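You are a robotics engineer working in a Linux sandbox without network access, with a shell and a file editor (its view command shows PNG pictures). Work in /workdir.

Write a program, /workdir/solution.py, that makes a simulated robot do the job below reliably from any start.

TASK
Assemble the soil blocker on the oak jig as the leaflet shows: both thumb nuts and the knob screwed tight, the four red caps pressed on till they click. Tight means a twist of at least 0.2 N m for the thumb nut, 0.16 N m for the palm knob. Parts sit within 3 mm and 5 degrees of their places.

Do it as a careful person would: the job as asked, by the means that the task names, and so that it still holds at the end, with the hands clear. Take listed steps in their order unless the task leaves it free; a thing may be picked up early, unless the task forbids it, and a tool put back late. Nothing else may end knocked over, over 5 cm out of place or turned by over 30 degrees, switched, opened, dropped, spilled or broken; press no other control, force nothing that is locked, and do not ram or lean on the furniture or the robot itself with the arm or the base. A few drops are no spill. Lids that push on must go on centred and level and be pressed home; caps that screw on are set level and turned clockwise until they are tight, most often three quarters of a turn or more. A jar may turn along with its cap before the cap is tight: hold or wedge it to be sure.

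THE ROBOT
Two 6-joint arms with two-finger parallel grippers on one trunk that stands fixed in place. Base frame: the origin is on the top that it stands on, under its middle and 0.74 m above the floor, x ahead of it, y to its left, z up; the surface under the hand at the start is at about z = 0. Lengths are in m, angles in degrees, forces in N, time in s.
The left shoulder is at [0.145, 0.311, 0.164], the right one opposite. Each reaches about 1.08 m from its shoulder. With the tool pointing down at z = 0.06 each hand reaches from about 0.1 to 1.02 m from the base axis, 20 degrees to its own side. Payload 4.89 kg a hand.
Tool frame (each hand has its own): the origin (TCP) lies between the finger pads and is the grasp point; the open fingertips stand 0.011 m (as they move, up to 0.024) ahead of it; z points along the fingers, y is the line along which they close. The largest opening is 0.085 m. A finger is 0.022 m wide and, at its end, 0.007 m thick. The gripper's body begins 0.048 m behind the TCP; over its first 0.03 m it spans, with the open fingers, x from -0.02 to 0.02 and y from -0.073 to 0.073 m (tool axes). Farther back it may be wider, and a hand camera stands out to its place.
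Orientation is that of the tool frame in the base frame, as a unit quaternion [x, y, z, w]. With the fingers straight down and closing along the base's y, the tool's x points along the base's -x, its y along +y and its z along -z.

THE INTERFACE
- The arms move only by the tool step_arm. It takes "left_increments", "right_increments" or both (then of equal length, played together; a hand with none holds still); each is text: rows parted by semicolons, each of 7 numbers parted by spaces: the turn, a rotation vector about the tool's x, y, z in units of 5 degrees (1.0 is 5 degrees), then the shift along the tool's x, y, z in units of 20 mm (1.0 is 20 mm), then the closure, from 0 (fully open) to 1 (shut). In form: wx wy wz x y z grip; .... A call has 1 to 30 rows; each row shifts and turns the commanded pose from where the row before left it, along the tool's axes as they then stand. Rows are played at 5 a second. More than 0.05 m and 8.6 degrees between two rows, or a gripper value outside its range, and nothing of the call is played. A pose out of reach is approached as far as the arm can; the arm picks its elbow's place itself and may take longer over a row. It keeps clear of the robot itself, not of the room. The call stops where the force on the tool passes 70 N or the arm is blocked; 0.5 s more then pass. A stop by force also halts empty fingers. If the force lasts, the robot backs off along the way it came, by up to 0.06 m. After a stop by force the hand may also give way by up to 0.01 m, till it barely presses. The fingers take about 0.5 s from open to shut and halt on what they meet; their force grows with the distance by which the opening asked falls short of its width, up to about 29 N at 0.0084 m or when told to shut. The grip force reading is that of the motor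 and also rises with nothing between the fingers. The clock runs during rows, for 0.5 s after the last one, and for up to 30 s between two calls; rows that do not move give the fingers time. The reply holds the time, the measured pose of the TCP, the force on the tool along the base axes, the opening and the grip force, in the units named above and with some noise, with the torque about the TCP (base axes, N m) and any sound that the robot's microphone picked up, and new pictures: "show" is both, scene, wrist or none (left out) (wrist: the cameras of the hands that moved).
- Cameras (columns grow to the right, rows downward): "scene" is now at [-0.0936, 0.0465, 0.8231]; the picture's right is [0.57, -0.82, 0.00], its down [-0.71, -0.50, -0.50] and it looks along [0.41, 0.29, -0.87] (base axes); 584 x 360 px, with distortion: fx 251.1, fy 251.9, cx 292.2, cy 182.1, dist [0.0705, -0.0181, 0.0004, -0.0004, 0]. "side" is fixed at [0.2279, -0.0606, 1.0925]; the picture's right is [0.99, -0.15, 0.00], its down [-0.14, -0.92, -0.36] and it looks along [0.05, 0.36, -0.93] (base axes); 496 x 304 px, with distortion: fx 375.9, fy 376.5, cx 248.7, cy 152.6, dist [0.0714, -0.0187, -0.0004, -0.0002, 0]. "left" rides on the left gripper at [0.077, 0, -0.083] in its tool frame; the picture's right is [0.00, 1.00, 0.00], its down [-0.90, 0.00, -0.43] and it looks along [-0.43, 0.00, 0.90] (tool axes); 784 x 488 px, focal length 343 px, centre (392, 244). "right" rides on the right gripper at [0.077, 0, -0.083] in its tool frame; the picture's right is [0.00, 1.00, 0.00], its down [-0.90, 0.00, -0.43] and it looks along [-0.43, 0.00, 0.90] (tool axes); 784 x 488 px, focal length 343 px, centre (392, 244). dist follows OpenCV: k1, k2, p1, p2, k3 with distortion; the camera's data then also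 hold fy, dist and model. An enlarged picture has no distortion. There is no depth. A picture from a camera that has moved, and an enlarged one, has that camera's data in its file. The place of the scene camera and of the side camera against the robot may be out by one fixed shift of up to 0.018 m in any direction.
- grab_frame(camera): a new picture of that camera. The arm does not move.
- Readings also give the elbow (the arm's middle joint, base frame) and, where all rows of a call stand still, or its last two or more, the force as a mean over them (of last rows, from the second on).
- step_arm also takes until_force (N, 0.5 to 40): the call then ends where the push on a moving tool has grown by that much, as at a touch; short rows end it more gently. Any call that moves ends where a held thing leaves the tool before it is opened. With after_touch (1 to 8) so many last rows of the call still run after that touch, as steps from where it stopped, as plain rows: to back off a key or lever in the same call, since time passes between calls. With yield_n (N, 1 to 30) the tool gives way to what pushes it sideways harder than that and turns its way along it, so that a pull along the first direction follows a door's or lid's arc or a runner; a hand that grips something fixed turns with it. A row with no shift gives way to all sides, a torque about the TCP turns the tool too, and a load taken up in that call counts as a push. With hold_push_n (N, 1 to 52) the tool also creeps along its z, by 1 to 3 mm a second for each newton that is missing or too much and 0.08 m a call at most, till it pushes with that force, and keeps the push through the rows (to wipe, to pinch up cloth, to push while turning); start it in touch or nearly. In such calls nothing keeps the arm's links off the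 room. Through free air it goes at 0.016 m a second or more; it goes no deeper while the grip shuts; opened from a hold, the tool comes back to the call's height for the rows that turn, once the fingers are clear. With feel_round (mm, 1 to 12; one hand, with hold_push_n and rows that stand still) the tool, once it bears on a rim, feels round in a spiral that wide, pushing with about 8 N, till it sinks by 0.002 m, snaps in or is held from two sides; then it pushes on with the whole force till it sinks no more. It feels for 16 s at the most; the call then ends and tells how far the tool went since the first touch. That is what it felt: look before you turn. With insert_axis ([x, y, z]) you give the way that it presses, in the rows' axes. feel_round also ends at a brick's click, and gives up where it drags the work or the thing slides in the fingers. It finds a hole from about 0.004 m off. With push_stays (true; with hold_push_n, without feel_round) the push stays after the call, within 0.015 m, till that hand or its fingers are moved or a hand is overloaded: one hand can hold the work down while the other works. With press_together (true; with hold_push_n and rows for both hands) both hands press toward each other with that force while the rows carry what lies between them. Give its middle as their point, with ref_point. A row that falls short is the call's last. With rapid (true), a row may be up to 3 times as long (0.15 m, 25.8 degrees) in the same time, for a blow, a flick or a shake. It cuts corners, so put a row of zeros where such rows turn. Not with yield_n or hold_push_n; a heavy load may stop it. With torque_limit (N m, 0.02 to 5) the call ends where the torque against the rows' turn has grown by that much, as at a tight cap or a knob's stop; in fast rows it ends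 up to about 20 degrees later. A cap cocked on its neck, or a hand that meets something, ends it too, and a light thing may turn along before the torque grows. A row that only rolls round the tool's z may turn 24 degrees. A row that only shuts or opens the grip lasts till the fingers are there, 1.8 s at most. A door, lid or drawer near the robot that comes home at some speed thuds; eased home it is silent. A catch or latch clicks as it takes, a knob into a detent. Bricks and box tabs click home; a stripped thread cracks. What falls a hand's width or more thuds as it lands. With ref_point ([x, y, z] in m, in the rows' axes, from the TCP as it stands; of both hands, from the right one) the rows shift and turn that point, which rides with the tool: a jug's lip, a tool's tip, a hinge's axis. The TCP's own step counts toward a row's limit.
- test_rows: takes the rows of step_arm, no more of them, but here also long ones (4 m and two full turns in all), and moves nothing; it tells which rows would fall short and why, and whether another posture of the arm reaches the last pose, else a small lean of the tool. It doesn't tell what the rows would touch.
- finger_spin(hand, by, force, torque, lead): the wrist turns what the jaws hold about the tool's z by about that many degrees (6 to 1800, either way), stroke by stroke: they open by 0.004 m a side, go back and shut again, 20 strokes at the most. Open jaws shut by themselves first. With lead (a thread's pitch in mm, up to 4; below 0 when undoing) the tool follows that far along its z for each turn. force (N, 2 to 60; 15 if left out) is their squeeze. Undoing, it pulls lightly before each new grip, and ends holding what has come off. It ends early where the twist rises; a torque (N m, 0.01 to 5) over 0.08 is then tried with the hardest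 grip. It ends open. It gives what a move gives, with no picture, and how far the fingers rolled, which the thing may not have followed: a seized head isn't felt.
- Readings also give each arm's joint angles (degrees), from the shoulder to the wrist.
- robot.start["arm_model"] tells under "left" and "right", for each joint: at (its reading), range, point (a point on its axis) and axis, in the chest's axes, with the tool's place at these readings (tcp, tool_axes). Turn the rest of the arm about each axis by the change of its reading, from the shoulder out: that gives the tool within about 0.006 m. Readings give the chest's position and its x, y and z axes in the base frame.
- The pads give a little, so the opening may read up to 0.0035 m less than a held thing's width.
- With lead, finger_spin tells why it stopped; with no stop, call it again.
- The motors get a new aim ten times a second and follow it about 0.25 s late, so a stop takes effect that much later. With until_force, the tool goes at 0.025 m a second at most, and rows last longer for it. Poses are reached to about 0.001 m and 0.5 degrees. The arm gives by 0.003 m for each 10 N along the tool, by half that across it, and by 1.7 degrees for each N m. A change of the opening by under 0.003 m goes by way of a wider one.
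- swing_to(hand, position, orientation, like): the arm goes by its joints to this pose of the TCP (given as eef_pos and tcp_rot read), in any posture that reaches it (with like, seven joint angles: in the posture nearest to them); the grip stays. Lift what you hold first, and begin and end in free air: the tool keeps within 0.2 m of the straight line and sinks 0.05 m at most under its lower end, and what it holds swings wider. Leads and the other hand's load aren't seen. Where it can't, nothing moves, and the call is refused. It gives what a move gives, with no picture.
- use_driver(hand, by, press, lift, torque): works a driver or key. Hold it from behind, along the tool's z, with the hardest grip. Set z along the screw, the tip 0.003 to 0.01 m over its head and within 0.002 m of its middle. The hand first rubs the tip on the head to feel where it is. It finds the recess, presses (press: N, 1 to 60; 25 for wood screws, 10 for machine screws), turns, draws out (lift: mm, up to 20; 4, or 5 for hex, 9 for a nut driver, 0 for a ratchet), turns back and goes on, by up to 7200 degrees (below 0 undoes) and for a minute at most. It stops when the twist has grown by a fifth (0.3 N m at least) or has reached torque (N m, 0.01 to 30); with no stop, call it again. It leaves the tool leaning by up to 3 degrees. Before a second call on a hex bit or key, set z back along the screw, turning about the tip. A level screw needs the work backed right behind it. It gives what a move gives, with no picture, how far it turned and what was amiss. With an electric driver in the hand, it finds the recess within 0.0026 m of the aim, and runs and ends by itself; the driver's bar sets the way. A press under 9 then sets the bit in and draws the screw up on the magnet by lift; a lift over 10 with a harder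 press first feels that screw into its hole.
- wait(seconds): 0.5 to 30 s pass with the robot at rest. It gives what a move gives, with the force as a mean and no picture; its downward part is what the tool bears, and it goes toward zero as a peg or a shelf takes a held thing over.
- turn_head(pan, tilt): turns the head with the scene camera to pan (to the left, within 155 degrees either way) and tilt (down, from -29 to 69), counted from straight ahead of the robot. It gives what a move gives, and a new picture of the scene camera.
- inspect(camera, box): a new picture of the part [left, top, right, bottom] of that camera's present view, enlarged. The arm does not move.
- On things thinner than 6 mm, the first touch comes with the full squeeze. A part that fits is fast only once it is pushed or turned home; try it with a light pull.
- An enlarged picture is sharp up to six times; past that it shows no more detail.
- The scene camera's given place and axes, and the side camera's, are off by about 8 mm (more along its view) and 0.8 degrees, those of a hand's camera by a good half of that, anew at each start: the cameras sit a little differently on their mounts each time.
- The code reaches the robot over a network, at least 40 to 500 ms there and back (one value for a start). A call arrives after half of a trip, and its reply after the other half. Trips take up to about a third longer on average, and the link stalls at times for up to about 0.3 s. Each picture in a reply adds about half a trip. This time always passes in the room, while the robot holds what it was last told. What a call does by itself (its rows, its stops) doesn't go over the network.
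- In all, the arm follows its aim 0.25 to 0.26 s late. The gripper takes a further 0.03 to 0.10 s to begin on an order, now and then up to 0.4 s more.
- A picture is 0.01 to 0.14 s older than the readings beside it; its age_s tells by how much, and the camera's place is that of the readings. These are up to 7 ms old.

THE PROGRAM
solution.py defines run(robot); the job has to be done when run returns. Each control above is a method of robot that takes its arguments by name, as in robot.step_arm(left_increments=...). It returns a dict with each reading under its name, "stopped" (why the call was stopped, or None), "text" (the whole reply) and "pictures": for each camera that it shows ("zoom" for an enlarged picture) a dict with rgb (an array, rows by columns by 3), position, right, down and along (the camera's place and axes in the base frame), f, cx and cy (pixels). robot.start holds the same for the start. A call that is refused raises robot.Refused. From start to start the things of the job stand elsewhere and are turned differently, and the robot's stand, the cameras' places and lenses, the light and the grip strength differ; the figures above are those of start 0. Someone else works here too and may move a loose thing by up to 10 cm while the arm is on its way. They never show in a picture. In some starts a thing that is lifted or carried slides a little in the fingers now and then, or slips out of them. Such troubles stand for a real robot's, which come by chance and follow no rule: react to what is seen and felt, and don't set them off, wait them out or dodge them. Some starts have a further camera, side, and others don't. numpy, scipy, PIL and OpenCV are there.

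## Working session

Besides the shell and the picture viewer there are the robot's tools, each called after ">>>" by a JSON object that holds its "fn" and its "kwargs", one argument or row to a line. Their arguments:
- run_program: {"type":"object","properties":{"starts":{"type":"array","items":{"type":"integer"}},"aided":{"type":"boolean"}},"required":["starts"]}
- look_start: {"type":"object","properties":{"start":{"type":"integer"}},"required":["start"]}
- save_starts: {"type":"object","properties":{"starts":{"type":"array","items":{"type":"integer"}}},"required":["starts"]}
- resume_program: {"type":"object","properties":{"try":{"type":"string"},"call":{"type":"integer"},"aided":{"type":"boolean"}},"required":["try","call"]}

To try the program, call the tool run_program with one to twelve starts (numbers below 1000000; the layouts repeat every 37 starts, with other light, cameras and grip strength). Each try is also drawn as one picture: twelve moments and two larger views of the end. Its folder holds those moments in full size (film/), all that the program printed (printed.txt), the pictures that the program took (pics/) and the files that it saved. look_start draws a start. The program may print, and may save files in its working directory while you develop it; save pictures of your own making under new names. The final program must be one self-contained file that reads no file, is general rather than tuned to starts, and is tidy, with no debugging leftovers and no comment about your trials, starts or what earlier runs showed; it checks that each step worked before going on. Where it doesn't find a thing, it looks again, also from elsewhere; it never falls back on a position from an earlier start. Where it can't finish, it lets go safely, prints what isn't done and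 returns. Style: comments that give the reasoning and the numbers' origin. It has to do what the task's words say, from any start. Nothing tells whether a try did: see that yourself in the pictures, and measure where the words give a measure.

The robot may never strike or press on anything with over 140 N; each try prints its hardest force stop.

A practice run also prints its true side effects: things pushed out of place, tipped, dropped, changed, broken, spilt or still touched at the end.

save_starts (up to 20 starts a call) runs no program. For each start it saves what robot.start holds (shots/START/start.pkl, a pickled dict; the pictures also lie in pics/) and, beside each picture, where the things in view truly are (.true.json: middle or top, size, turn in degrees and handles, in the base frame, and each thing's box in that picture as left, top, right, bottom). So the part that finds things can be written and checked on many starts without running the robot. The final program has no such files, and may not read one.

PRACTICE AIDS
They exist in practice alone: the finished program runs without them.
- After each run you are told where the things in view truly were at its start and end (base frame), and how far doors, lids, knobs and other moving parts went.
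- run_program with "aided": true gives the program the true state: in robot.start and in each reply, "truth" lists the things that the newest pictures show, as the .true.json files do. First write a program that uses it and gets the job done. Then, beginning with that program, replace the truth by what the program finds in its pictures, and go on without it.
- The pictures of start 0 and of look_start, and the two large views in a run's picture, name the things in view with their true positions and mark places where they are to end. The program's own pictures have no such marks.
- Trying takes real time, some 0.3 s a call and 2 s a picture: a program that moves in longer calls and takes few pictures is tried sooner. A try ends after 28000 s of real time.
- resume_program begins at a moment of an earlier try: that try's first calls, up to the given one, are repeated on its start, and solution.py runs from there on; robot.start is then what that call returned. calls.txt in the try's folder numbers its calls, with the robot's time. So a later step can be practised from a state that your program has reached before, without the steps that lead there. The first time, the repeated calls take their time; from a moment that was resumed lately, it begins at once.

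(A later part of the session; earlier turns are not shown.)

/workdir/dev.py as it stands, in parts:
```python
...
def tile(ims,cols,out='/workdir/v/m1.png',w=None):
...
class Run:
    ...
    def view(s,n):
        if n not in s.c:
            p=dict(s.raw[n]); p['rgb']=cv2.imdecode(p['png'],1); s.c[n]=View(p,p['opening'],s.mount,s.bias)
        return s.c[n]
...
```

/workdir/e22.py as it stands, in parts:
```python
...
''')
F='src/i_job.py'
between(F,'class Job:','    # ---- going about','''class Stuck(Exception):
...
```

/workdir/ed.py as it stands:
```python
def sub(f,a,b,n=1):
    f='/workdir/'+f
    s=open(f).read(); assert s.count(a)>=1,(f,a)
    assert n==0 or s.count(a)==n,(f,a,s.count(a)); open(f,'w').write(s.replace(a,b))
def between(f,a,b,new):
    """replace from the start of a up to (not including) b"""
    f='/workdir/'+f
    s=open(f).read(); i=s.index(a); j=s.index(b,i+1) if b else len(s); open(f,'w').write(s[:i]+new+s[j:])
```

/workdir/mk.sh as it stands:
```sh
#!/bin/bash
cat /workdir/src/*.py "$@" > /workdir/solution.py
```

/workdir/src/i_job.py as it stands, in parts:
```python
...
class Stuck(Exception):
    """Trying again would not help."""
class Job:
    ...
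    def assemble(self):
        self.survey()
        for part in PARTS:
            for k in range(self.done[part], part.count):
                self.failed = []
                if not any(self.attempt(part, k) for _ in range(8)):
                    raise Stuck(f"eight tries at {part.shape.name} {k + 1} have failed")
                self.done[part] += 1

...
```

```bash
cd /workdir && ./mk.sh && grep -E "HARNESS|  grip |held |set_down|-> True v|-> False v|-> tool| ! |leant|step:.*force on" runs/052_start7/log.txt | sed 's/stopped in row \([0-9]*\).*/f@\1/; s/ cpu.*//' | tr -s ' ' | cut -c1-165 | sed -n '6,90p'
```

```text
[ 101 c55] grip [-3.5 0. 30. ] (0, 30, 0, 0.014) open 0.036
[ 116 c65] held True slid [ 0.4 -0.1 -0. ] turn [0.2 0.4 0.1]
[ 123 c70] HARNESS DROP ('ejector', 0) travel 10 21 from [362. 520.2 131.2]
[ 123 c70] ! insert Dropped()
[ 123 c70] ! step Dropped()
[ 177 c113] -> True v26 q0.68 lump 663 [470.7 479.2 33.5] mid [467.2 483.3 21. ] t102.7 true [469. 483. 20.] foot -25 y-94.0 t104
[ 177 c123] grip [-180. -0.1 -42.7] (4, 60, 75, 0.014) open 0.036
[ 193 c138] grip [179.3 -0.2 -42.5] (4, 60, 75, 0.014) open 0.036
[ 205 c147] held True slid [-0.4 0.1 -0. ] turn [0.3 0.2 0. ]
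[ 216 c152] held True slid [-0.3 0.2 -0. ] turn [ 0.7 -0. 0.9]
[ 221 c154] step: [276.3 544. 140.5] [0.8, -0.2, 1.2] 0.0074 f@12
[ 221 c154] -> tool [-16.2 -0.1 60.3] off [ 0.3 -0. 1. ] click False
[ 228 c163] grip [-3.3 0. 25. ] (0, 25, 0, 0.014) open 0.036
[ 247 c175] held True slid [ 0.3 -0.2 0. ] turn [ 0.2 -0. 0.1]
[ 251 c180] HARNESS DROP ('ejector', 1) travel 2 22 from [511.8 342.2 121.6]
[ 251 c180] ! insert Dropped()
[ 251 c180] ! step Dropped()
[ 308 c222] -> True v44 q0.88 lump 4481 [539.8 302.3 54.6] mid [554.1 302.1 82.3] t15.2 true [555. 302. 83.] foot 6 y-95.0 t15
[ 308 c229] grip [87.1 11.1 14.6] (0, 25, 0, 0.014) open 0.036
[ 327 c238] held True slid [ 0.1 -0.1 0. ] turn [0.1 0. 0.2]
[ 335 c243] held True slid [ 0.1 -0.2 0. ] turn [0.1 0.3 0.2]
[ 341 c246] step: [266.6 497.1 193.5] [0.5, 0.1, 0.1] 0.0079 f@13
[ 341 c246] -> tool [-0.2 -0.2 24.5] off [ 0.4 -0.1 -0.1] click False
[ 347 c255] grip [-3.4 0. 25. ] (0, 25, 0, 0.014) open 0.036
[ 362 c264] held True slid [ 0.3 -0.1 -0. ] turn [ 0.2 -0. 0.5]
[ 370 c269] HARNESS DROP ('ejector', 2) travel 18 24 from [305.4 445.1 200.7]
[ 370 c269] ! insert Dropped()
[ 370 c269] ! step Dropped()
[ 420 c311] -> False v61 q0.40 lump 3112 [330.6 441.3 32.2] mid [355. 484.9 22.4] t95.8 true [307. 447. 72.] foot -2 y-90.0 t29
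[ 449 c331] -> False v66 q0.16 lump 37 [238.5 239.8 7.2] mid [320.5 220.1 16.9] t99.9 true [544. 228. 77.] foot 6 y-93.0 t0
[ 558 c391] -> False v81 q0.17 lump 4617 [334.8 437.1 44. ] mid [332.1 435.6 71.2] t3.4 true [307. 447. 72.] foot -2 y-90.0 t29
[ 558 c393] grip [-3.3 0. 25. ] (0, 25, 0, 0.014) open 0.036
[ 604 c405] held True slid [ 0.4 -0.2 0. ] turn [0.1 0.1 0.2]
[ 611 c409] held True slid [ 0.3 -0.1 0. ] turn [0. 0.1 0.1]
[ 615 c412] step: [263. 444.6 220.8] [0.0, -0.1, 0.9] 0.008 f@4
[ 617 c414] held True slid [-0.9 -0.1 -0. ] turn [0.2 0.7 0. ]
[ 620 c416] step: [265.6 444.4 220.7] [-0.3, 0.4, 0.8] 0.008 f@4
[ 622 c418] held True slid [-1.2 -0.1 -0. ] turn [ 0.2 1.5 -0.2]
[ 625 c420] step: [265.3 444.7 220.7] [-0.1, 0.5, -0.6] 0.008 f@4
[ 626 c422] held True slid [-1.4 -0.1 0. ] turn [ 0.2 2.4 -0.4]
[ 630 c425] step: [264.8 445.6 220.4] [0.1, 0.2, 0.3] 0.008 f@4
[ 631 c427] held True slid [ 0. -0.1 -0. ] turn [ 0.1 -3.6 -0.4]
[ 636 c429] step: [266.3 445.1 193.3] [-0.9, 0.3, -1.6] 0.008 f@13
[ 636 c429] -> tool [ 0. -0.1 28.4] off [ 1.5 -0.1 -0.8] click False
[ 728 c496] -> True v105 q0.63 lump 1943 [394.7 445.8 32.7] mid [350.1 445.8 53.5] t56.7 true [349. 446. 54.] foot -5 y-85.0 t56
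[ 728 c506] grip [ 4.8 0.5 18.3] (4, 75, 0, 0.014) open 0.036
[ 749 c516] held True slid [0.2 0. 0. ] turn [-0.2 -0.4 -0.2]
[ 754 c521] HARNESS DROP ('ejector', 3) travel 2 19 from [349.3 432.6 116.6]
[ 754 c521] ! insert Dropped()
[ 754 c521] ! step Dropped()
[ 812 c564] -> True v117 q0.69 lump 3768 [381. 448.5 37.5] mid [338.1 450.8 57.6] t48.5 true [336. 451. 59.] foot -6 y-86.0 t49
[ 812 c576] grip [ 4.3 -0.1 26.5] (4, 75, 0, 0.014) open 0.036
[ 833 c585] held True slid [-0.5 0.1 0. ] turn [-0.2 0.6 0.2]
[ 838 c589] held True slid [0.3 0. 0. ] turn [-0.2 0. -1.1]
[ 844 c593] step: [272.2 393.8 168.5] [-0.4, -0.2, -0.4] 0.0076 f@3
[ 845 c595] held True slid [0.3 0.1 0. ] turn [-0.2 -0.3 -2.7]
[ 848 c597] step: [272.8 394.2 167.6] [-0.7, 1.0, -0.7] 0.0076 f@3
[ 849 c599] held True slid [0.3 0. 0. ] turn [-0.1 -0.3 -2.8]
[ 855 c604] step: [272.1 394.5 168.1] [0.0, -0.6, 0.3] 0.0076 f@3
[ 856 c606] held True slid [0.5 0. 0. ] turn [-0.1 -0.1 -2.9]
[ 861 c610] step: [272.6 394.5 167.7] [0.4, -0.3, 0.6] 0.0076 f@3
[ 862 c612] held True slid [0.5 0. 0. ] turn [-0.1 -0.2 -3.2]
[ 865 c615] step: [273. 394.3 166.8] [0.8, -0.3, -1.1] 0.0076 f@3
[ 867 c617] held True slid [0.5 0.1 0. ] turn [-0.2 -0. -2.5]
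[ 872 c621] step: [271.7 394.5 167.7] [-0.4, 0.4, 0.6] 0.0076 f@4
[ 873 c623] held True slid [0.6 0.1 0. ] turn [-0.2 0. -3.1]
[ 877 c626] step: [272.3 395.3 168.2] [0.5, -0.4, 0.8] 0.0076 f@3
[ 878 c628] held True slid [0.1 0. 0. ] turn [-0.1 -0.1 -1.1]
[ 882 c631] step: [272.9 393.8 168.1] [-0.6, 0.8, 0.3] 0.0076 f@3
[ 883 c633] held True slid [0.3 0. 0. ] turn [-0.2 -0.2 -2.8]
[ 886 c636] step: [273.9 395.7 167.9] [0.2, 0.2, 0.1] 0.0076 f@3
[ 887 c638] held True slid [0.4 0. 0. ] turn [-0.1 -0.2 -2.8]
[ 890 c640] step: [270.3 393.6 167.9] [-0.3, 0.6, 0.2] 0.0076 f@3
[ 891 c642] held False slid [ 0.5 -0.2 -27.4] turn [-0. 7.3 -5.5]
[ 891 c642] ! insert Setback('it has slid in the fingers')
[ 891 c642] ! step Setback('it has slid in the fingers')
[ 891 c642] set_down ejector
[ 937 c669] -> False v135 q0.08 mid [535.1 517.3 63.4] t23.1 true [525. 513. 67.] foot -8 y-40.0 t22
[ 991 c709] -> True v145 q0.91 lump 2217 [541.4 532.8 18.2] mid [525.4 513.6 65.2] t22.6 true [525. 513. 67.] foot -8 y-40.0 t22
[ 991 c711] grip [49.8 0. 2.4] (0, 25, 0, 0.014) open 0.036
[ 1007 c720] held True slid [ 0.1 -0.1 -0. ] turn [ 0.3 0.1 -0.2]
[ 1012 c724] held True slid [ 0.2 -0.1 0. ] turn [ 0.2 0.4 -0.3]
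[ 1017 c726] step: [265.8 394.5 188.4] [0.4, 0.1, 0.3] 0.0081 f@13
[ 1017 c726] -> tool [-0.5 0.1 24.4] off [ 0.1 0.9 -1.2] click False
```

```bash
cd /workdir && python - <<'EOF'
from dev import *
R=Run('052_start7'); ims=[]
for n in (22,53,57,77,85,101,113,121,127):
    im=R.view(n).rgb.copy(); cv2.putText(im,f"v{n} t{R.raw[n]['t']:.0f}",(5,30),0,1,(255,0,0),2); ims.append(im)
tile(ims,3,w=440)
EOF
grep -E "HARNESS|  grip |held |set_down|-> True v|-> False v|-> tool| ! s|leant|step:.*force on" runs/052_start4/log.txt | sed 's/stopped in row \([0-9]*\).*/f@\1/; s/ cpu.*//' | tr -s ' ' | cut -c1-150 | sed -n '8,80p'
```

```text
[ 123 c69] HARNESS DROP ('ejector', 0) travel 6 21 from [406.3 440.8 128.4]
[ 123 c69] ! step Dropped()
[ 176 c111] -> True v26 q0.73 lump 1788 [487.7 424. 27.1] mid [540.6 430.8 15.5] t97.9 true [542. 431. 14.] foot -20 y-81.0 t99
[ 176 c125] grip [-168.6 14.9 -23.2] (4, 75, 75, 0.003) open 0.013
[ 201 c144] grip [-168.8 14.8 -23. ] (4, 75, 75, 0.003) open 0.013
[ 223 c155] held False slid [ 0. -0. 0.] turn [ 6.7 -1.7 -0. ]
[ 261 c179] -> True v34 q0.47 mid [541.4 430.4 14.7] t98.0 true [543. 430. 14.] foot -20 y-81.0 t99
[ 261 c190] grip [-170.8 8.9 -23.1] (3, 75, 75, 0.014) open 0.013
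[ 279 c206] grip [-171.3 8.9 -23.2] (3, 75, 75, 0.014) open 0.013
[ 296 c216] held True slid [-0. -0. 0.] turn [ 0. 0. -2.1]
[ 308 c221] held True slid [ 0.1 -0.1 0. ] turn [-0. -0.1 -0.7]
[ 311 c223] step: [281.1 542.3 173.5] [0.9, -0.2, 0.4] 0.0078 f@2
[ 312 c225] held True slid [ 0.1 0.1 -0. ] turn [ 0.1 -0.1 0.3]
[ 317 c229] step: [279.9 543.3 174.3] [0.2, 0.9, 0.9] 0.0078 f@2
[ 318 c231] held True slid [ 0.1 0. -0. ] turn [ 0.1 -0.1 -0.1]
[ 323 c235] step: [280.2 542.4 173.6] [-0.3, -0.1, 1.3] 0.0078 f@3
[ 324 c237] held True slid [ 0.1 0.1 -0. ] turn [ 0.2 -0.1 0.1]
[ 330 c243] step: [280. 542.1 173.4] [0.1, -0.2, 1.2] 0.0078 f@3
[ 332 c245] held True slid [ 0.1 0.1 -0. ] turn [ 0.1 -0.1 -0.1]
[ 336 c249] step: [280.9 543.5 174.1] [-0.2, -0.1, 0.7] 0.0078 f@3
[ 337 c251] held True slid [ 0.1 0.1 -0. ] turn [ 0.1 -0.1 0. ]
[ 341 c254] step: [279.6 542.6 173.5] [-1.0, 0.0, -0.5] 0.0078 f@3
[ 342 c256] held True slid [ 0.1 0.1 -0. ] turn [ 0.1 -0.2 0.1]
[ 346 c259] step: [280.5 544.1 174.2] [0.2, 0.7, 2.7] 0.0078 f@2
[ 347 c261] held True slid [ 0.1 0. -0. ] turn [ 0.1 -0.1 0.1]
[ 350 c263] step: [279.3 541.5 173.7] [-0.6, -1.0, 0.8] 0.0078 f@3
[ 351 c265] held True slid [ 0.1 0.1 -0. ] turn [ 0.1 -0.2 0.6]
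[ 356 c270] step: [281.8 543.8 174.1] [0.8, -0.2, 0.5] 0.0078 f@3
[ 357 c272] held True slid [ 0.1 0.1 -0. ] turn [ 0.1 -0.1 0.2]
[ 360 c274] step: [278.7 541.2 173.9] [1.1, 0.3, 0.2] 0.0078 f@2
[ 361 c276] held True slid [ 0.1 0.1 -0. ] turn [ 0.2 -0.2 0.1]
[ 364 c278] step: [281.8 541.8 173.6] [0.0, -0.3, -0.2] 0.0078 f@3
[ 365 c280] held True slid [ 0.1 0.1 -0. ] turn [ 0.1 -0.2 0.5]
[ 368 c282] step: [278.1 544.1 174.2] [0.5, -0.2, 1.3] 0.0078 f@3
[ 369 c283] ! step Setback('it does not go onto its seat')
[ 369 c283] set_down ejector
[ 378 c287] step: [552.7 496.2 88.2] [-0.2, 0.9, 0.4] 0.0078 f@18
[ 402 c305] -> True v53 q0.80 mid [551.8 505.2 65.6] t22.4 true [551. 506. 67.] foot -8 y42.0 t22
[ 409 c311] grip [-48. 0.1 7.6] (0, 30, 0, 0.014) open 0.036
[ 423 c320] held True slid [ 0.2 -0. -0. ] turn [0. 0.4 0. ]
[ 428 c324] held True slid [-0.1 -0.1 0. ] turn [-0.3 0.8 -2.9]
[ 432 c327] step: [269.5 547.4 219.7] [-0.2, 0.0, -0.4] 0.0082 f@3
[ 433 c329] held True slid [ 0.2 -0.1 -0. ] turn [-0. 0.5 -0.3]
[ 438 c331] step: [268. 547.1 191.2] [0.4, -0.1, 0.6] 0.0082 f@13
[ 438 c331] -> tool [ 0.4 -0.1 29.5] off [-0.8 -0.7 -0.8] click False
[ 444 c340] grip [ 0.5 0. 25. ] (0, 25, 0, 0.014) open 0.036
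[ 459 c349] held True slid [ 0.1 -0. 0. ] turn [-0. 0.2 0.4]
[ 466 c354] HARNESS DROP ('ejector', 1) travel 16 26 from [347.6 486.8 130.1]
[ 466 c354] ! step Dropped()
[ 520 c397] -> True v72 q0.73 lump 1205 [349.5 521.1 25.4] mid [349.5 546.3 14.1] t98.9 true [349. 549. 14.] foot -20 y89.0 t99
[ 520 c400] grip [-92.8 -14.1 -9.2] (4, 90, 15, 0.003) open 0.013
[ 544 c410] held False slid [-10.6 -0.5 3.5] turn [ 4. -16.8 -2. ]
[ 572 c433] -> True v79 q0.77 mid [349.3 546.2 13.9] t98.4 true [349. 548. 14.] foot -20 y89.0 t99
[ 572 c436] grip [-93.1 -14.6 -8.7] (4, 90, 15, 0.003) open 0.013
[ 594 c445] held False slid [-6.6 -0.1 3.2] turn [ 4.1 -12. -1.7]
[ 598 c446] step: [355.8 549. 35.7] [-0.2, -0.2, 0.3] 0.0076 f@11
[ 623 c468] -> True v86 q0.81 mid [350.6 546. 13.9] t98.4 true [350. 548. 14.] foot -20 y89.0 t99
[ 623 c470] grip [-93.3 -15.2 -8.7] (5, 90, 15, 0.003) open 0.013
[ 638 c476] grip [-92.8 -15.1 -8.6] (5, 90, 15, 0.003) open 0.013
[ 656 c485] held False slid [-5.1 0.2 -0.1] turn [ 1.9 -7.2 -1.6]
[ 659 c486] step: [356.4 538.1 36.6] [-0.4, 0.4, -0.6] 0.0077 f@11
[ 684 c508] -> True v94 q0.52 mid [352.2 546.6 14.2] t98.2 true [351. 549. 14.] foot -20 y90.0 t99
[ 684 c510] grip [-93.3 -10. -8.3] (5, 90, 0, 0.003) open 0.013
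[ 699 c516] grip [-91.5 -10. -8.3] (5, 90, 0, 0.003) open 0.013
[ 716 c525] held True slid [ 1.3 -0.1 0. ] turn [-0.1 -0.3 -1. ]
[ 724 c530] held True slid [ 1.1 -0.1 0. ] turn [ 0.1 -0.2 -0.2]
[ 730 c534] step: [284.9 496.2 148. ] [0.2, -0.6, 0.9] 0.0075 f@3
[ 730 c536] held True slid [ 2.3 -0. 0. ] turn [ 0.2 -0.3 -0.7]
[ 733 c538] step: [283.4 495.9 147.8] [-0.4, -0.5, 0.6] 0.0075 f@2
[ 734 c540] held True slid [ 1.6 -0.1 0. ] turn [ 0.1 -1.5 -0.7]
[ 737 c542] step: [284.9 496.1 147.2] [0.3, 1.1, 0.5] 0.0075 f@2
[ 738 c544] held True slid [ 1.9 -0. -0. ] turn [ 0.1 -1.6 -0.4]
[ 741 c547] step: [285.2 496.5 147.2] [0.2, 0.4, 0.4] 0.0075 f@3
```

View /workdir/v/m1.png

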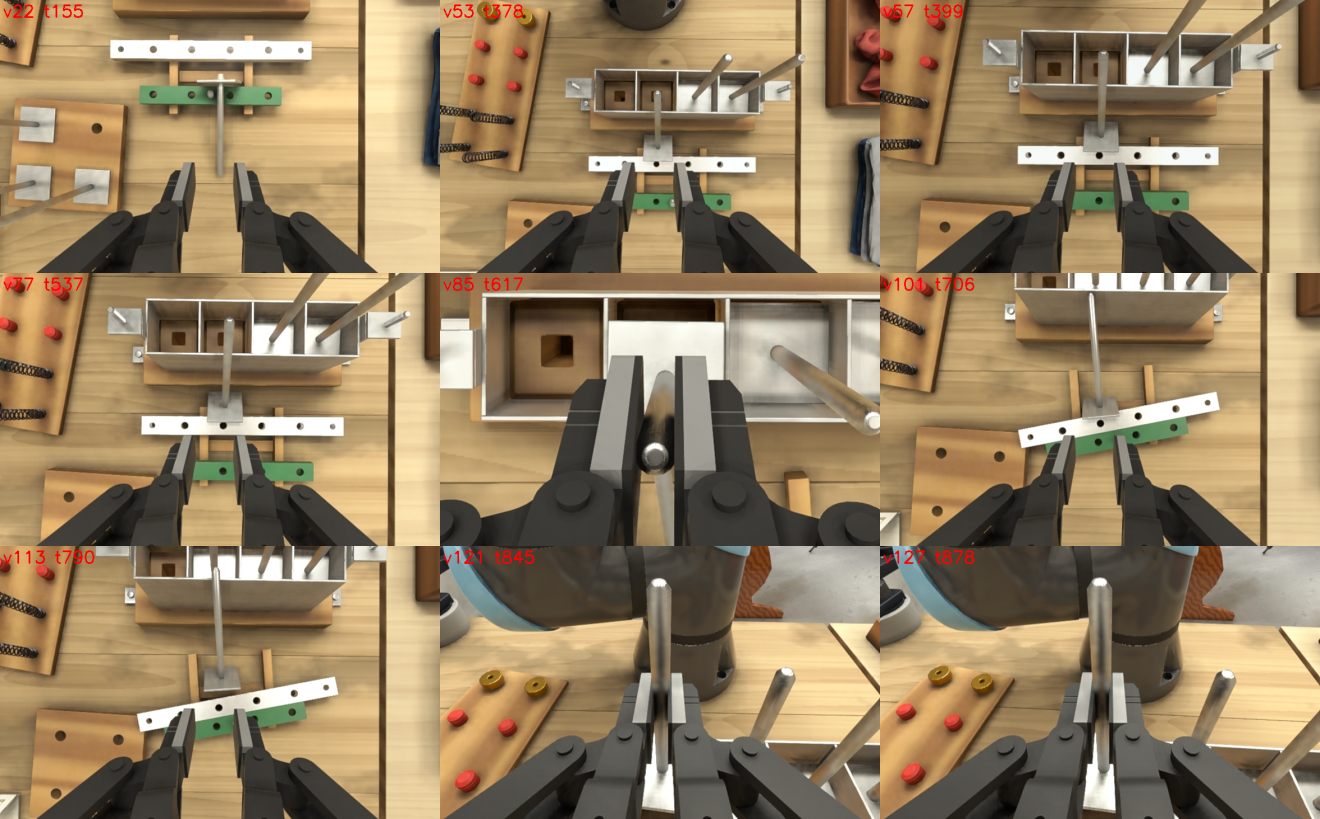

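```bash
cd /workdir && grep -c "HARNESS DROP" runs/052_start*/log.txt | tr '\n' ' '; python - <<'EOF'
from ed import *
sub('src/i_job.py','''for _ in range(8)):
                    raise Stuck(f"eight tries''','''for _ in range(12)):
                    raise Stuck(f"twelve tries''')
EOF
./mk.sh; echo; diff solution_051.py solution.py; awk 'length>110{print FILENAME": "FNR": "length}' solution.py; python -c "import runpy; runpy.run_path('solution.py')"; rm -rf src_053; cp -r src src_053; md5sum solution.py
```

```text
runs/052_start0/log.txt:3 runs/052_start1/log.txt:2 runs/052_start15/log.txt:3 runs/052_start2/log.txt:3 runs/052_start22/log.txt:3 runs/052_start3/log.txt:3 runs/052_start4/log.txt:3 runs/052_start7/log.txt:4 
1304c1304
<     room, onward = Room(things, floor), {}
---
>     room, beside, onward = Room(things, floor), Room(others, floor), {}
1315a1316,1317
>         if beside.lift(grip.tool, part.width, 0.001, -np.inf) > 0:
>             cost += 150  # the fingers would shut on a neighbour as well: a last resort
1951,1952c1953,1954
<                 if not any(self.attempt(part, k) for _ in range(8)):
<                     raise Stuck(f"eight tries at {part.shape.name} {k + 1} have failed")
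---
>                 if not any(self.attempt(part, k) for _ in range(12)):
>                     raise Stuck(f"twelve tries at {part.shape.name} {k + 1} have failed")
05394022e91e4ca28aad3888e1833da9  solution.py
```

>>> {"fn": "run_program", "kwargs": {
  "starts": [32,33,34,35,36],
  "aided": false
}}

```text
start 32: the program ran to its end; ended at 1543 s after 909 calls; force stops 0; side effects: none; picture: runs/053_start32/film.png
truly, at the start (base frame, m): four-cell mould middle [0.543, 0.507, 0.053], turned -97.0 degrees; guide bar middle [0.357, 0.507, 0.019], turned -97.0 degrees; press bar middle [0.416, 0.5, 0.025], turned -97.0 degrees; ejector middle [0.464, 0.315, 0.077], turned -96.0 degrees; spring middle [0.441, 0.139, 0.041], turned 91.0 degrees; ejector middle [0.544, 0.306, 0.077], turned -96.0 degrees; spring middle [0.442, 0.075, 0.041], turned 91.0 degrees; ejector middle [0.456, 0.236, 0.077], turned -96.0 degrees; spring middle [0.498, 0.14, 0.041], turned 91.0 degrees; ejector middle [0.535, 0.227, 0.077], turned -96.0 degrees; spring middle [0.499, 0.076, 0.041], turned 91.0 degrees; push cap middle [0.327, 0.137, 0.016], turned 91.0 degrees; push cap middle [0.328, 0.073, 0.016], turned 91.0 degrees; push cap middle [0.384, 0.138, 0.016], turned 91.0 degrees; push cap middle [0.385, 0.074, 0.016], turned 91.0 degrees; thumb nut middle [0.27, 0.137, 0.015], turned 91.0 degrees
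truly, at the end (base frame, m): four-cell mould middle [0.263, 0.47, 0.073], turned -91.0 degrees; guide bar middle [0.264, 0.47, 0.11], turned -91.0 degrees; press bar middle [0.264, 0.47, 0.191], turned 90.0 degrees; ejector middle [0.264, 0.547, 0.129], turned -88.0 degrees; spring middle [0.262, 0.444, 0.147], turned 42.0 degrees; ejector middle [0.264, 0.496, 0.129], turned -90.0 degrees; spring middle [0.264, 0.496, 0.147], turned 40.0 degrees; ejector middle [0.263, 0.445, 0.129], turned -90.0 degrees; spring middle [0.265, 0.393, 0.147], turned 59.0 degrees; ejector middle [0.264, 0.393, 0.129], turned -91.0 degrees; spring middle [0.263, 0.547, 0.147], turned 104.0 degrees; push cap middle [0.264, 0.547, 0.199], turned 62.0 degrees; push cap middle [0.264, 0.496, 0.199], turned 61.0 degrees; push cap middle [0.263, 0.445, 0.199], turned 1.0 degrees; push cap middle [0.264, 0.393, 0.199], turned 101.0 degrees; thumb nut middle [0.265, 0.59, 0.122], turned 58.0 degrees
thumb nut 1: tight at 0.42 N m
thumb nut 2: tight at 0.34 N m
cap 1: clicked
cap 2: clicked
cap 3: clicked
cap 4: clicked
knob 1: tight at 0.31 N m

start 33: the program ran to its end; ended at 1680 s after 862 calls; force stops 0; side effects: none; picture: runs/053_start33/film.png
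truly, at the start (base frame, m): four-cell mould middle [0.542, 0.534, 0.053], turned -88.0 degrees; guide bar middle [0.394, 0.527, 0.019], turned -108.0 degrees; press bar middle [0.451, 0.509, 0.025], turned -108.0 degrees; ejector middle [0.485, 0.32, 0.077], turned -95.0 degrees; spring middle [0.324, 0.226, 0.041], turned 90.0 degrees; ejector middle [0.564, 0.314, 0.077], turned -95.0 degrees; spring middle [0.324, 0.162, 0.041], turned 90.0 degrees; ejector middle [0.478, 0.241, 0.077], turned -95.0 degrees; spring middle [0.381, 0.226, 0.041], turned 90.0 degrees; ejector middle [0.558, 0.234, 0.077], turned -95.0 degrees; spring middle [0.381, 0.162, 0.041], turned 90.0 degrees; push cap middle [0.21, 0.226, 0.016], turned 90.0 degrees; push cap middle [0.21, 0.162, 0.016], turned 90.0 degrees; push cap middle [0.267, 0.226, 0.016], turned 90.0 degrees; push cap middle [0.267, 0.162, 0.016], turned 90.0 degrees; thumb nut middle [0.153, 0.226, 0.015], turned 90.0 degrees
truly, at the end (base frame, m): four-cell mould middle [0.263, 0.471, 0.073], turned -91.0 degrees; guide bar middle [0.263, 0.471, 0.11], turned -91.0 degrees; press bar middle [0.263, 0.471, 0.191], turned 91.0 degrees; ejector middle [0.263, 0.547, 0.129], turned -91.0 degrees; spring middle [0.263, 0.445, 0.148], turned 90.0 degrees; ejector middle [0.263, 0.445, 0.129], turned -90.0 degrees; spring middle [0.262, 0.547, 0.147], turned 90.0 degrees; ejector middle [0.263, 0.496, 0.129], turned -90.0 degrees; spring middle [0.264, 0.394, 0.148], turned 83.0 degrees; ejector middle [0.263, 0.394, 0.129], turned -90.0 degrees; spring middle [0.264, 0.496, 0.147], turned 90.0 degrees; push cap middle [0.263, 0.394, 0.199], turned 90.0 degrees; push cap middle [0.263, 0.496, 0.199], turned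 60.0 degrees; push cap middle [0.263, 0.547, 0.199], turned 19.0 degrees; push cap middle [0.263, 0.445, 0.199], turned 120.0 degrees; thumb nut middle [0.261, 0.351, 0.122], turned 60.0 degrees
thumb nut 1: tight at 0.40 N m
thumb nut 2: tight at 0.36 N m
cap 1: clicked
cap 2: clicked
cap 3: clicked
cap 4: clicked
knob 1: tight at 0.28 N m

start 34: the program ran to its end; ended at 1850 s after 957 calls; force stops 0; side effects: none; picture: runs/053_start34/film.png
truly, at the start (base frame, m): four-cell mould middle [0.544, 0.526, 0.053], turned -88.0 degrees; guide bar middle [0.382, 0.467, 0.019], turned -86.0 degrees; press bar middle [0.442, 0.471, 0.025], turned -86.0 degrees; ejector middle [0.461, 0.311, 0.077], turned -93.0 degrees; spring middle [0.425, 0.139, 0.041], turned 91.0 degrees; ejector middle [0.541, 0.307, 0.077], turned -93.0 degrees; spring middle [0.425, 0.075, 0.041], turned 91.0 degrees; ejector middle [0.456, 0.232, 0.077], turned -93.0 degrees; spring middle [0.482, 0.139, 0.041], turned 91.0 degrees; ejector middle [0.536, 0.227, 0.077], turned -93.0 degrees; spring middle [0.482, 0.075, 0.041], turned 91.0 degrees; push cap middle [0.311, 0.137, 0.016], turned 91.0 degrees; push cap middle [0.311, 0.073, 0.016], turned 91.0 degrees; push cap middle [0.368, 0.138, 0.016], turned 91.0 degrees; push cap middle [0.368, 0.074, 0.016], turned 91.0 degrees; thumb nut middle [0.254, 0.137, 0.015], turned 91.0 degrees
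truly, at the end (base frame, m): four-cell mould middle [0.264, 0.47, 0.073], turned -90.0 degrees; guide bar middle [0.264, 0.47, 0.11], turned -91.0 degrees; press bar middle [0.263, 0.471, 0.191], turned -91.0 degrees; ejector middle [0.264, 0.547, 0.129], turned -90.0 degrees; spring middle [0.263, 0.393, 0.148], turned 81.0 degrees; ejector middle [0.264, 0.496, 0.129], turned -90.0 degrees; spring middle [0.264, 0.496, 0.147], turned 41.0 degrees; ejector middle [0.264, 0.445, 0.129], turned -90.0 degrees; spring middle [0.263, 0.546, 0.148], turned 145.0 degrees; ejector middle [0.263, 0.393, 0.129], turned -90.0 degrees; spring middle [0.264, 0.444, 0.147], turned 138.0 degrees; push cap middle [0.264, 0.496, 0.199], turned 61.0 degrees; push cap middle [0.264, 0.547, 0.199], turned 90.0 degrees; push cap middle [0.264, 0.445, 0.199], turned 131.0 degrees; push cap middle [0.263, 0.393, 0.199], turned 91.0 degrees; thumb nut middle [0.264, 0.59, 0.122], turned 39.0 degrees
thumb nut 1: tight at 0.31 N m
thumb nut 2: tight at 0.38 N m
cap 1: clicked
cap 2: clicked
cap 3: clicked
cap 4: clicked
knob 1: tight at 0.28 N m

start 35: the program ran to its end; ended at 1658 s after 954 calls; force stops 0; side effects: none; picture: runs/053_start35/film.png
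truly, at the start (base frame, m): four-cell mould middle [0.55, 0.506, 0.053], turned -104.0 degrees; guide bar middle [0.375, 0.501, 0.019], turned -72.0 degrees; press bar middle [0.432, 0.519, 0.025], turned -72.0 degrees; ejector middle [0.478, 0.312, 0.077], turned -87.0 degrees; spring middle [0.294, 0.147, 0.041], turned 89.0 degrees; ejector middle [0.558, 0.317, 0.077], turned -87.0 degrees; spring middle [0.293, 0.083, 0.041], turned 89.0 degrees; ejector middle [0.482, 0.232, 0.077], turned -87.0 degrees; spring middle [0.351, 0.146, 0.041], turned 89.0 degrees; ejector middle [0.562, 0.237, 0.077], turned -87.0 degrees; spring middle [0.35, 0.082, 0.041], turned 89.0 degrees; push cap middle [0.18, 0.149, 0.016], turned 89.0 degrees; push cap middle [0.179, 0.085, 0.016], turned 89.0 degrees; push cap middle [0.237, 0.148, 0.016], turned 89.0 degrees; push cap middle [0.236, 0.084, 0.016], turned 89.0 degrees; thumb nut middle [0.123, 0.15, 0.015], turned 89.0 degrees
truly, at the end (base frame, m): four-cell mould middle [0.263, 0.47, 0.073], turned -91.0 degrees; guide bar middle [0.263, 0.471, 0.11], turned -90.0 degrees; press bar middle [0.262, 0.47, 0.191], turned -90.0 degrees; ejector middle [0.262, 0.496, 0.129], turned -91.0 degrees; spring middle [0.262, 0.496, 0.148], turned 38.0 degrees; ejector middle [0.263, 0.547, 0.129], turned -91.0 degrees; spring middle [0.262, 0.444, 0.147], turned 89.0 degrees; ejector middle [0.262, 0.445, 0.129], turned -91.0 degrees; spring middle [0.264, 0.394, 0.148], turned 75.0 degrees; ejector middle [0.264, 0.394, 0.129], turned -91.0 degrees; spring middle [0.263, 0.548, 0.147], turned 89.0 degrees; push cap middle [0.264, 0.394, 0.199], turned 89.0 degrees; push cap middle [0.262, 0.496, 0.199], turned 14.0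 degrees; push cap middle [0.263, 0.547, 0.199], turned 89.0 degrees; push cap middle [0.262, 0.445, 0.199], turned 119.0 degrees; thumb nut middle [0.262, 0.35, 0.122], turned 25.0 degrees
thumb nut 1: tight at 0.37 N m
thumb nut 2: it slipped from the fingers
thumb nut 2: tight at 0.40 N m
cap 1: clicked
cap 2: clicked
cap 3: clicked
cap 4: clicked
knob 1: tight at 0.27 N m

start 36: the program ran to its end; ended at 1698 s after 905 calls; force stops 0; side effects: none; picture: runs/053_start36/film.png
truly, at the start (base frame, m): four-cell mould middle [0.533, 0.519, 0.053], turned -93.0 degrees; guide bar middle [0.368, 0.535, 0.019], turned -87.0 degrees; press bar middle [0.427, 0.538, 0.025], turned -87.0 degrees; ejector middle [0.466, 0.317, 0.077], turned -94.0 degrees; spring middle [0.271, 0.261, 0.041], turned 113.0 degrees; ejector middle [0.546, 0.312, 0.077], turned -94.0 degrees; spring middle [0.296, 0.202, 0.041], turned 113.0 degrees; ejector middle [0.461, 0.237, 0.077], turned -94.0 degrees; spring middle [0.323, 0.284, 0.041], turned 113.0 degrees; ejector middle [0.541, 0.232, 0.077], turned -94.0 degrees; spring middle [0.348, 0.225, 0.041], turned 113.0 degrees; push cap middle [0.166, 0.216, 0.016], turned 113.0 degrees; push cap middle [0.191, 0.158, 0.016], turned 113.0 degrees; push cap middle [0.218, 0.239, 0.016], turned 113.0 degrees; push cap middle [0.244, 0.18, 0.016], turned 113.0 degrees; thumb nut middle [0.114, 0.194, 0.015], turned 113.0 degrees
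truly, at the end (base frame, m): four-cell mould middle [0.263, 0.47, 0.073], turned -91.0 degrees; guide bar middle [0.263, 0.47, 0.11], turned -91.0 degrees; press bar middle [0.263, 0.469, 0.191], turned 90.0 degrees; ejector middle [0.263, 0.547, 0.129], turned -91.0 degrees; spring middle [0.265, 0.495, 0.147], turned 62.0 degrees; ejector middle [0.264, 0.496, 0.129], turned -90.0 degrees; spring middle [0.264, 0.444, 0.147], turned 62.0 degrees; ejector middle [0.264, 0.444, 0.129], turned -90.0 degrees; spring middle [0.263, 0.393, 0.147], turned 90.0 degrees; ejector middle [0.263, 0.393, 0.129], turned -91.0 degrees; spring middle [0.262, 0.547, 0.147], turned 123.0 degrees; push cap middle [0.263, 0.393, 0.199], turned 173.0 degrees; push cap middle [0.264, 0.496, 0.199], turned 63.0 degrees; push cap middle [0.264, 0.444, 0.199], turned 142.0 degrees; push cap middle [0.263, 0.547, 0.199], turned 73.0 degrees; thumb nut middle [0.265, 0.59, 0.122], turned 82.0 degrees
thumb nut 1: tight at 0.33 N m
thumb nut 2: tight at 0.38 N m
cap 1: clicked
cap 2: clicked
cap 3: clicked
cap 4: clicked
knob 1: tight at 0.28 N m
```

```bash
cd /workdir && md5sum solution.py && wc -l solution.py && ls runs | tail -20
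```

```text
05394022e91e4ca28aad3888e1833da9  solution.py
1976 solution.py
050_start25
051_start26
051_start27
051_start28
051_start29
051_start30
051_start31
052_start0
052_start1
052_start15
052_start2
052_start22
052_start3
052_start4
052_start7
053_start32
053_start33
053_start34
053_start35
053_start36
```

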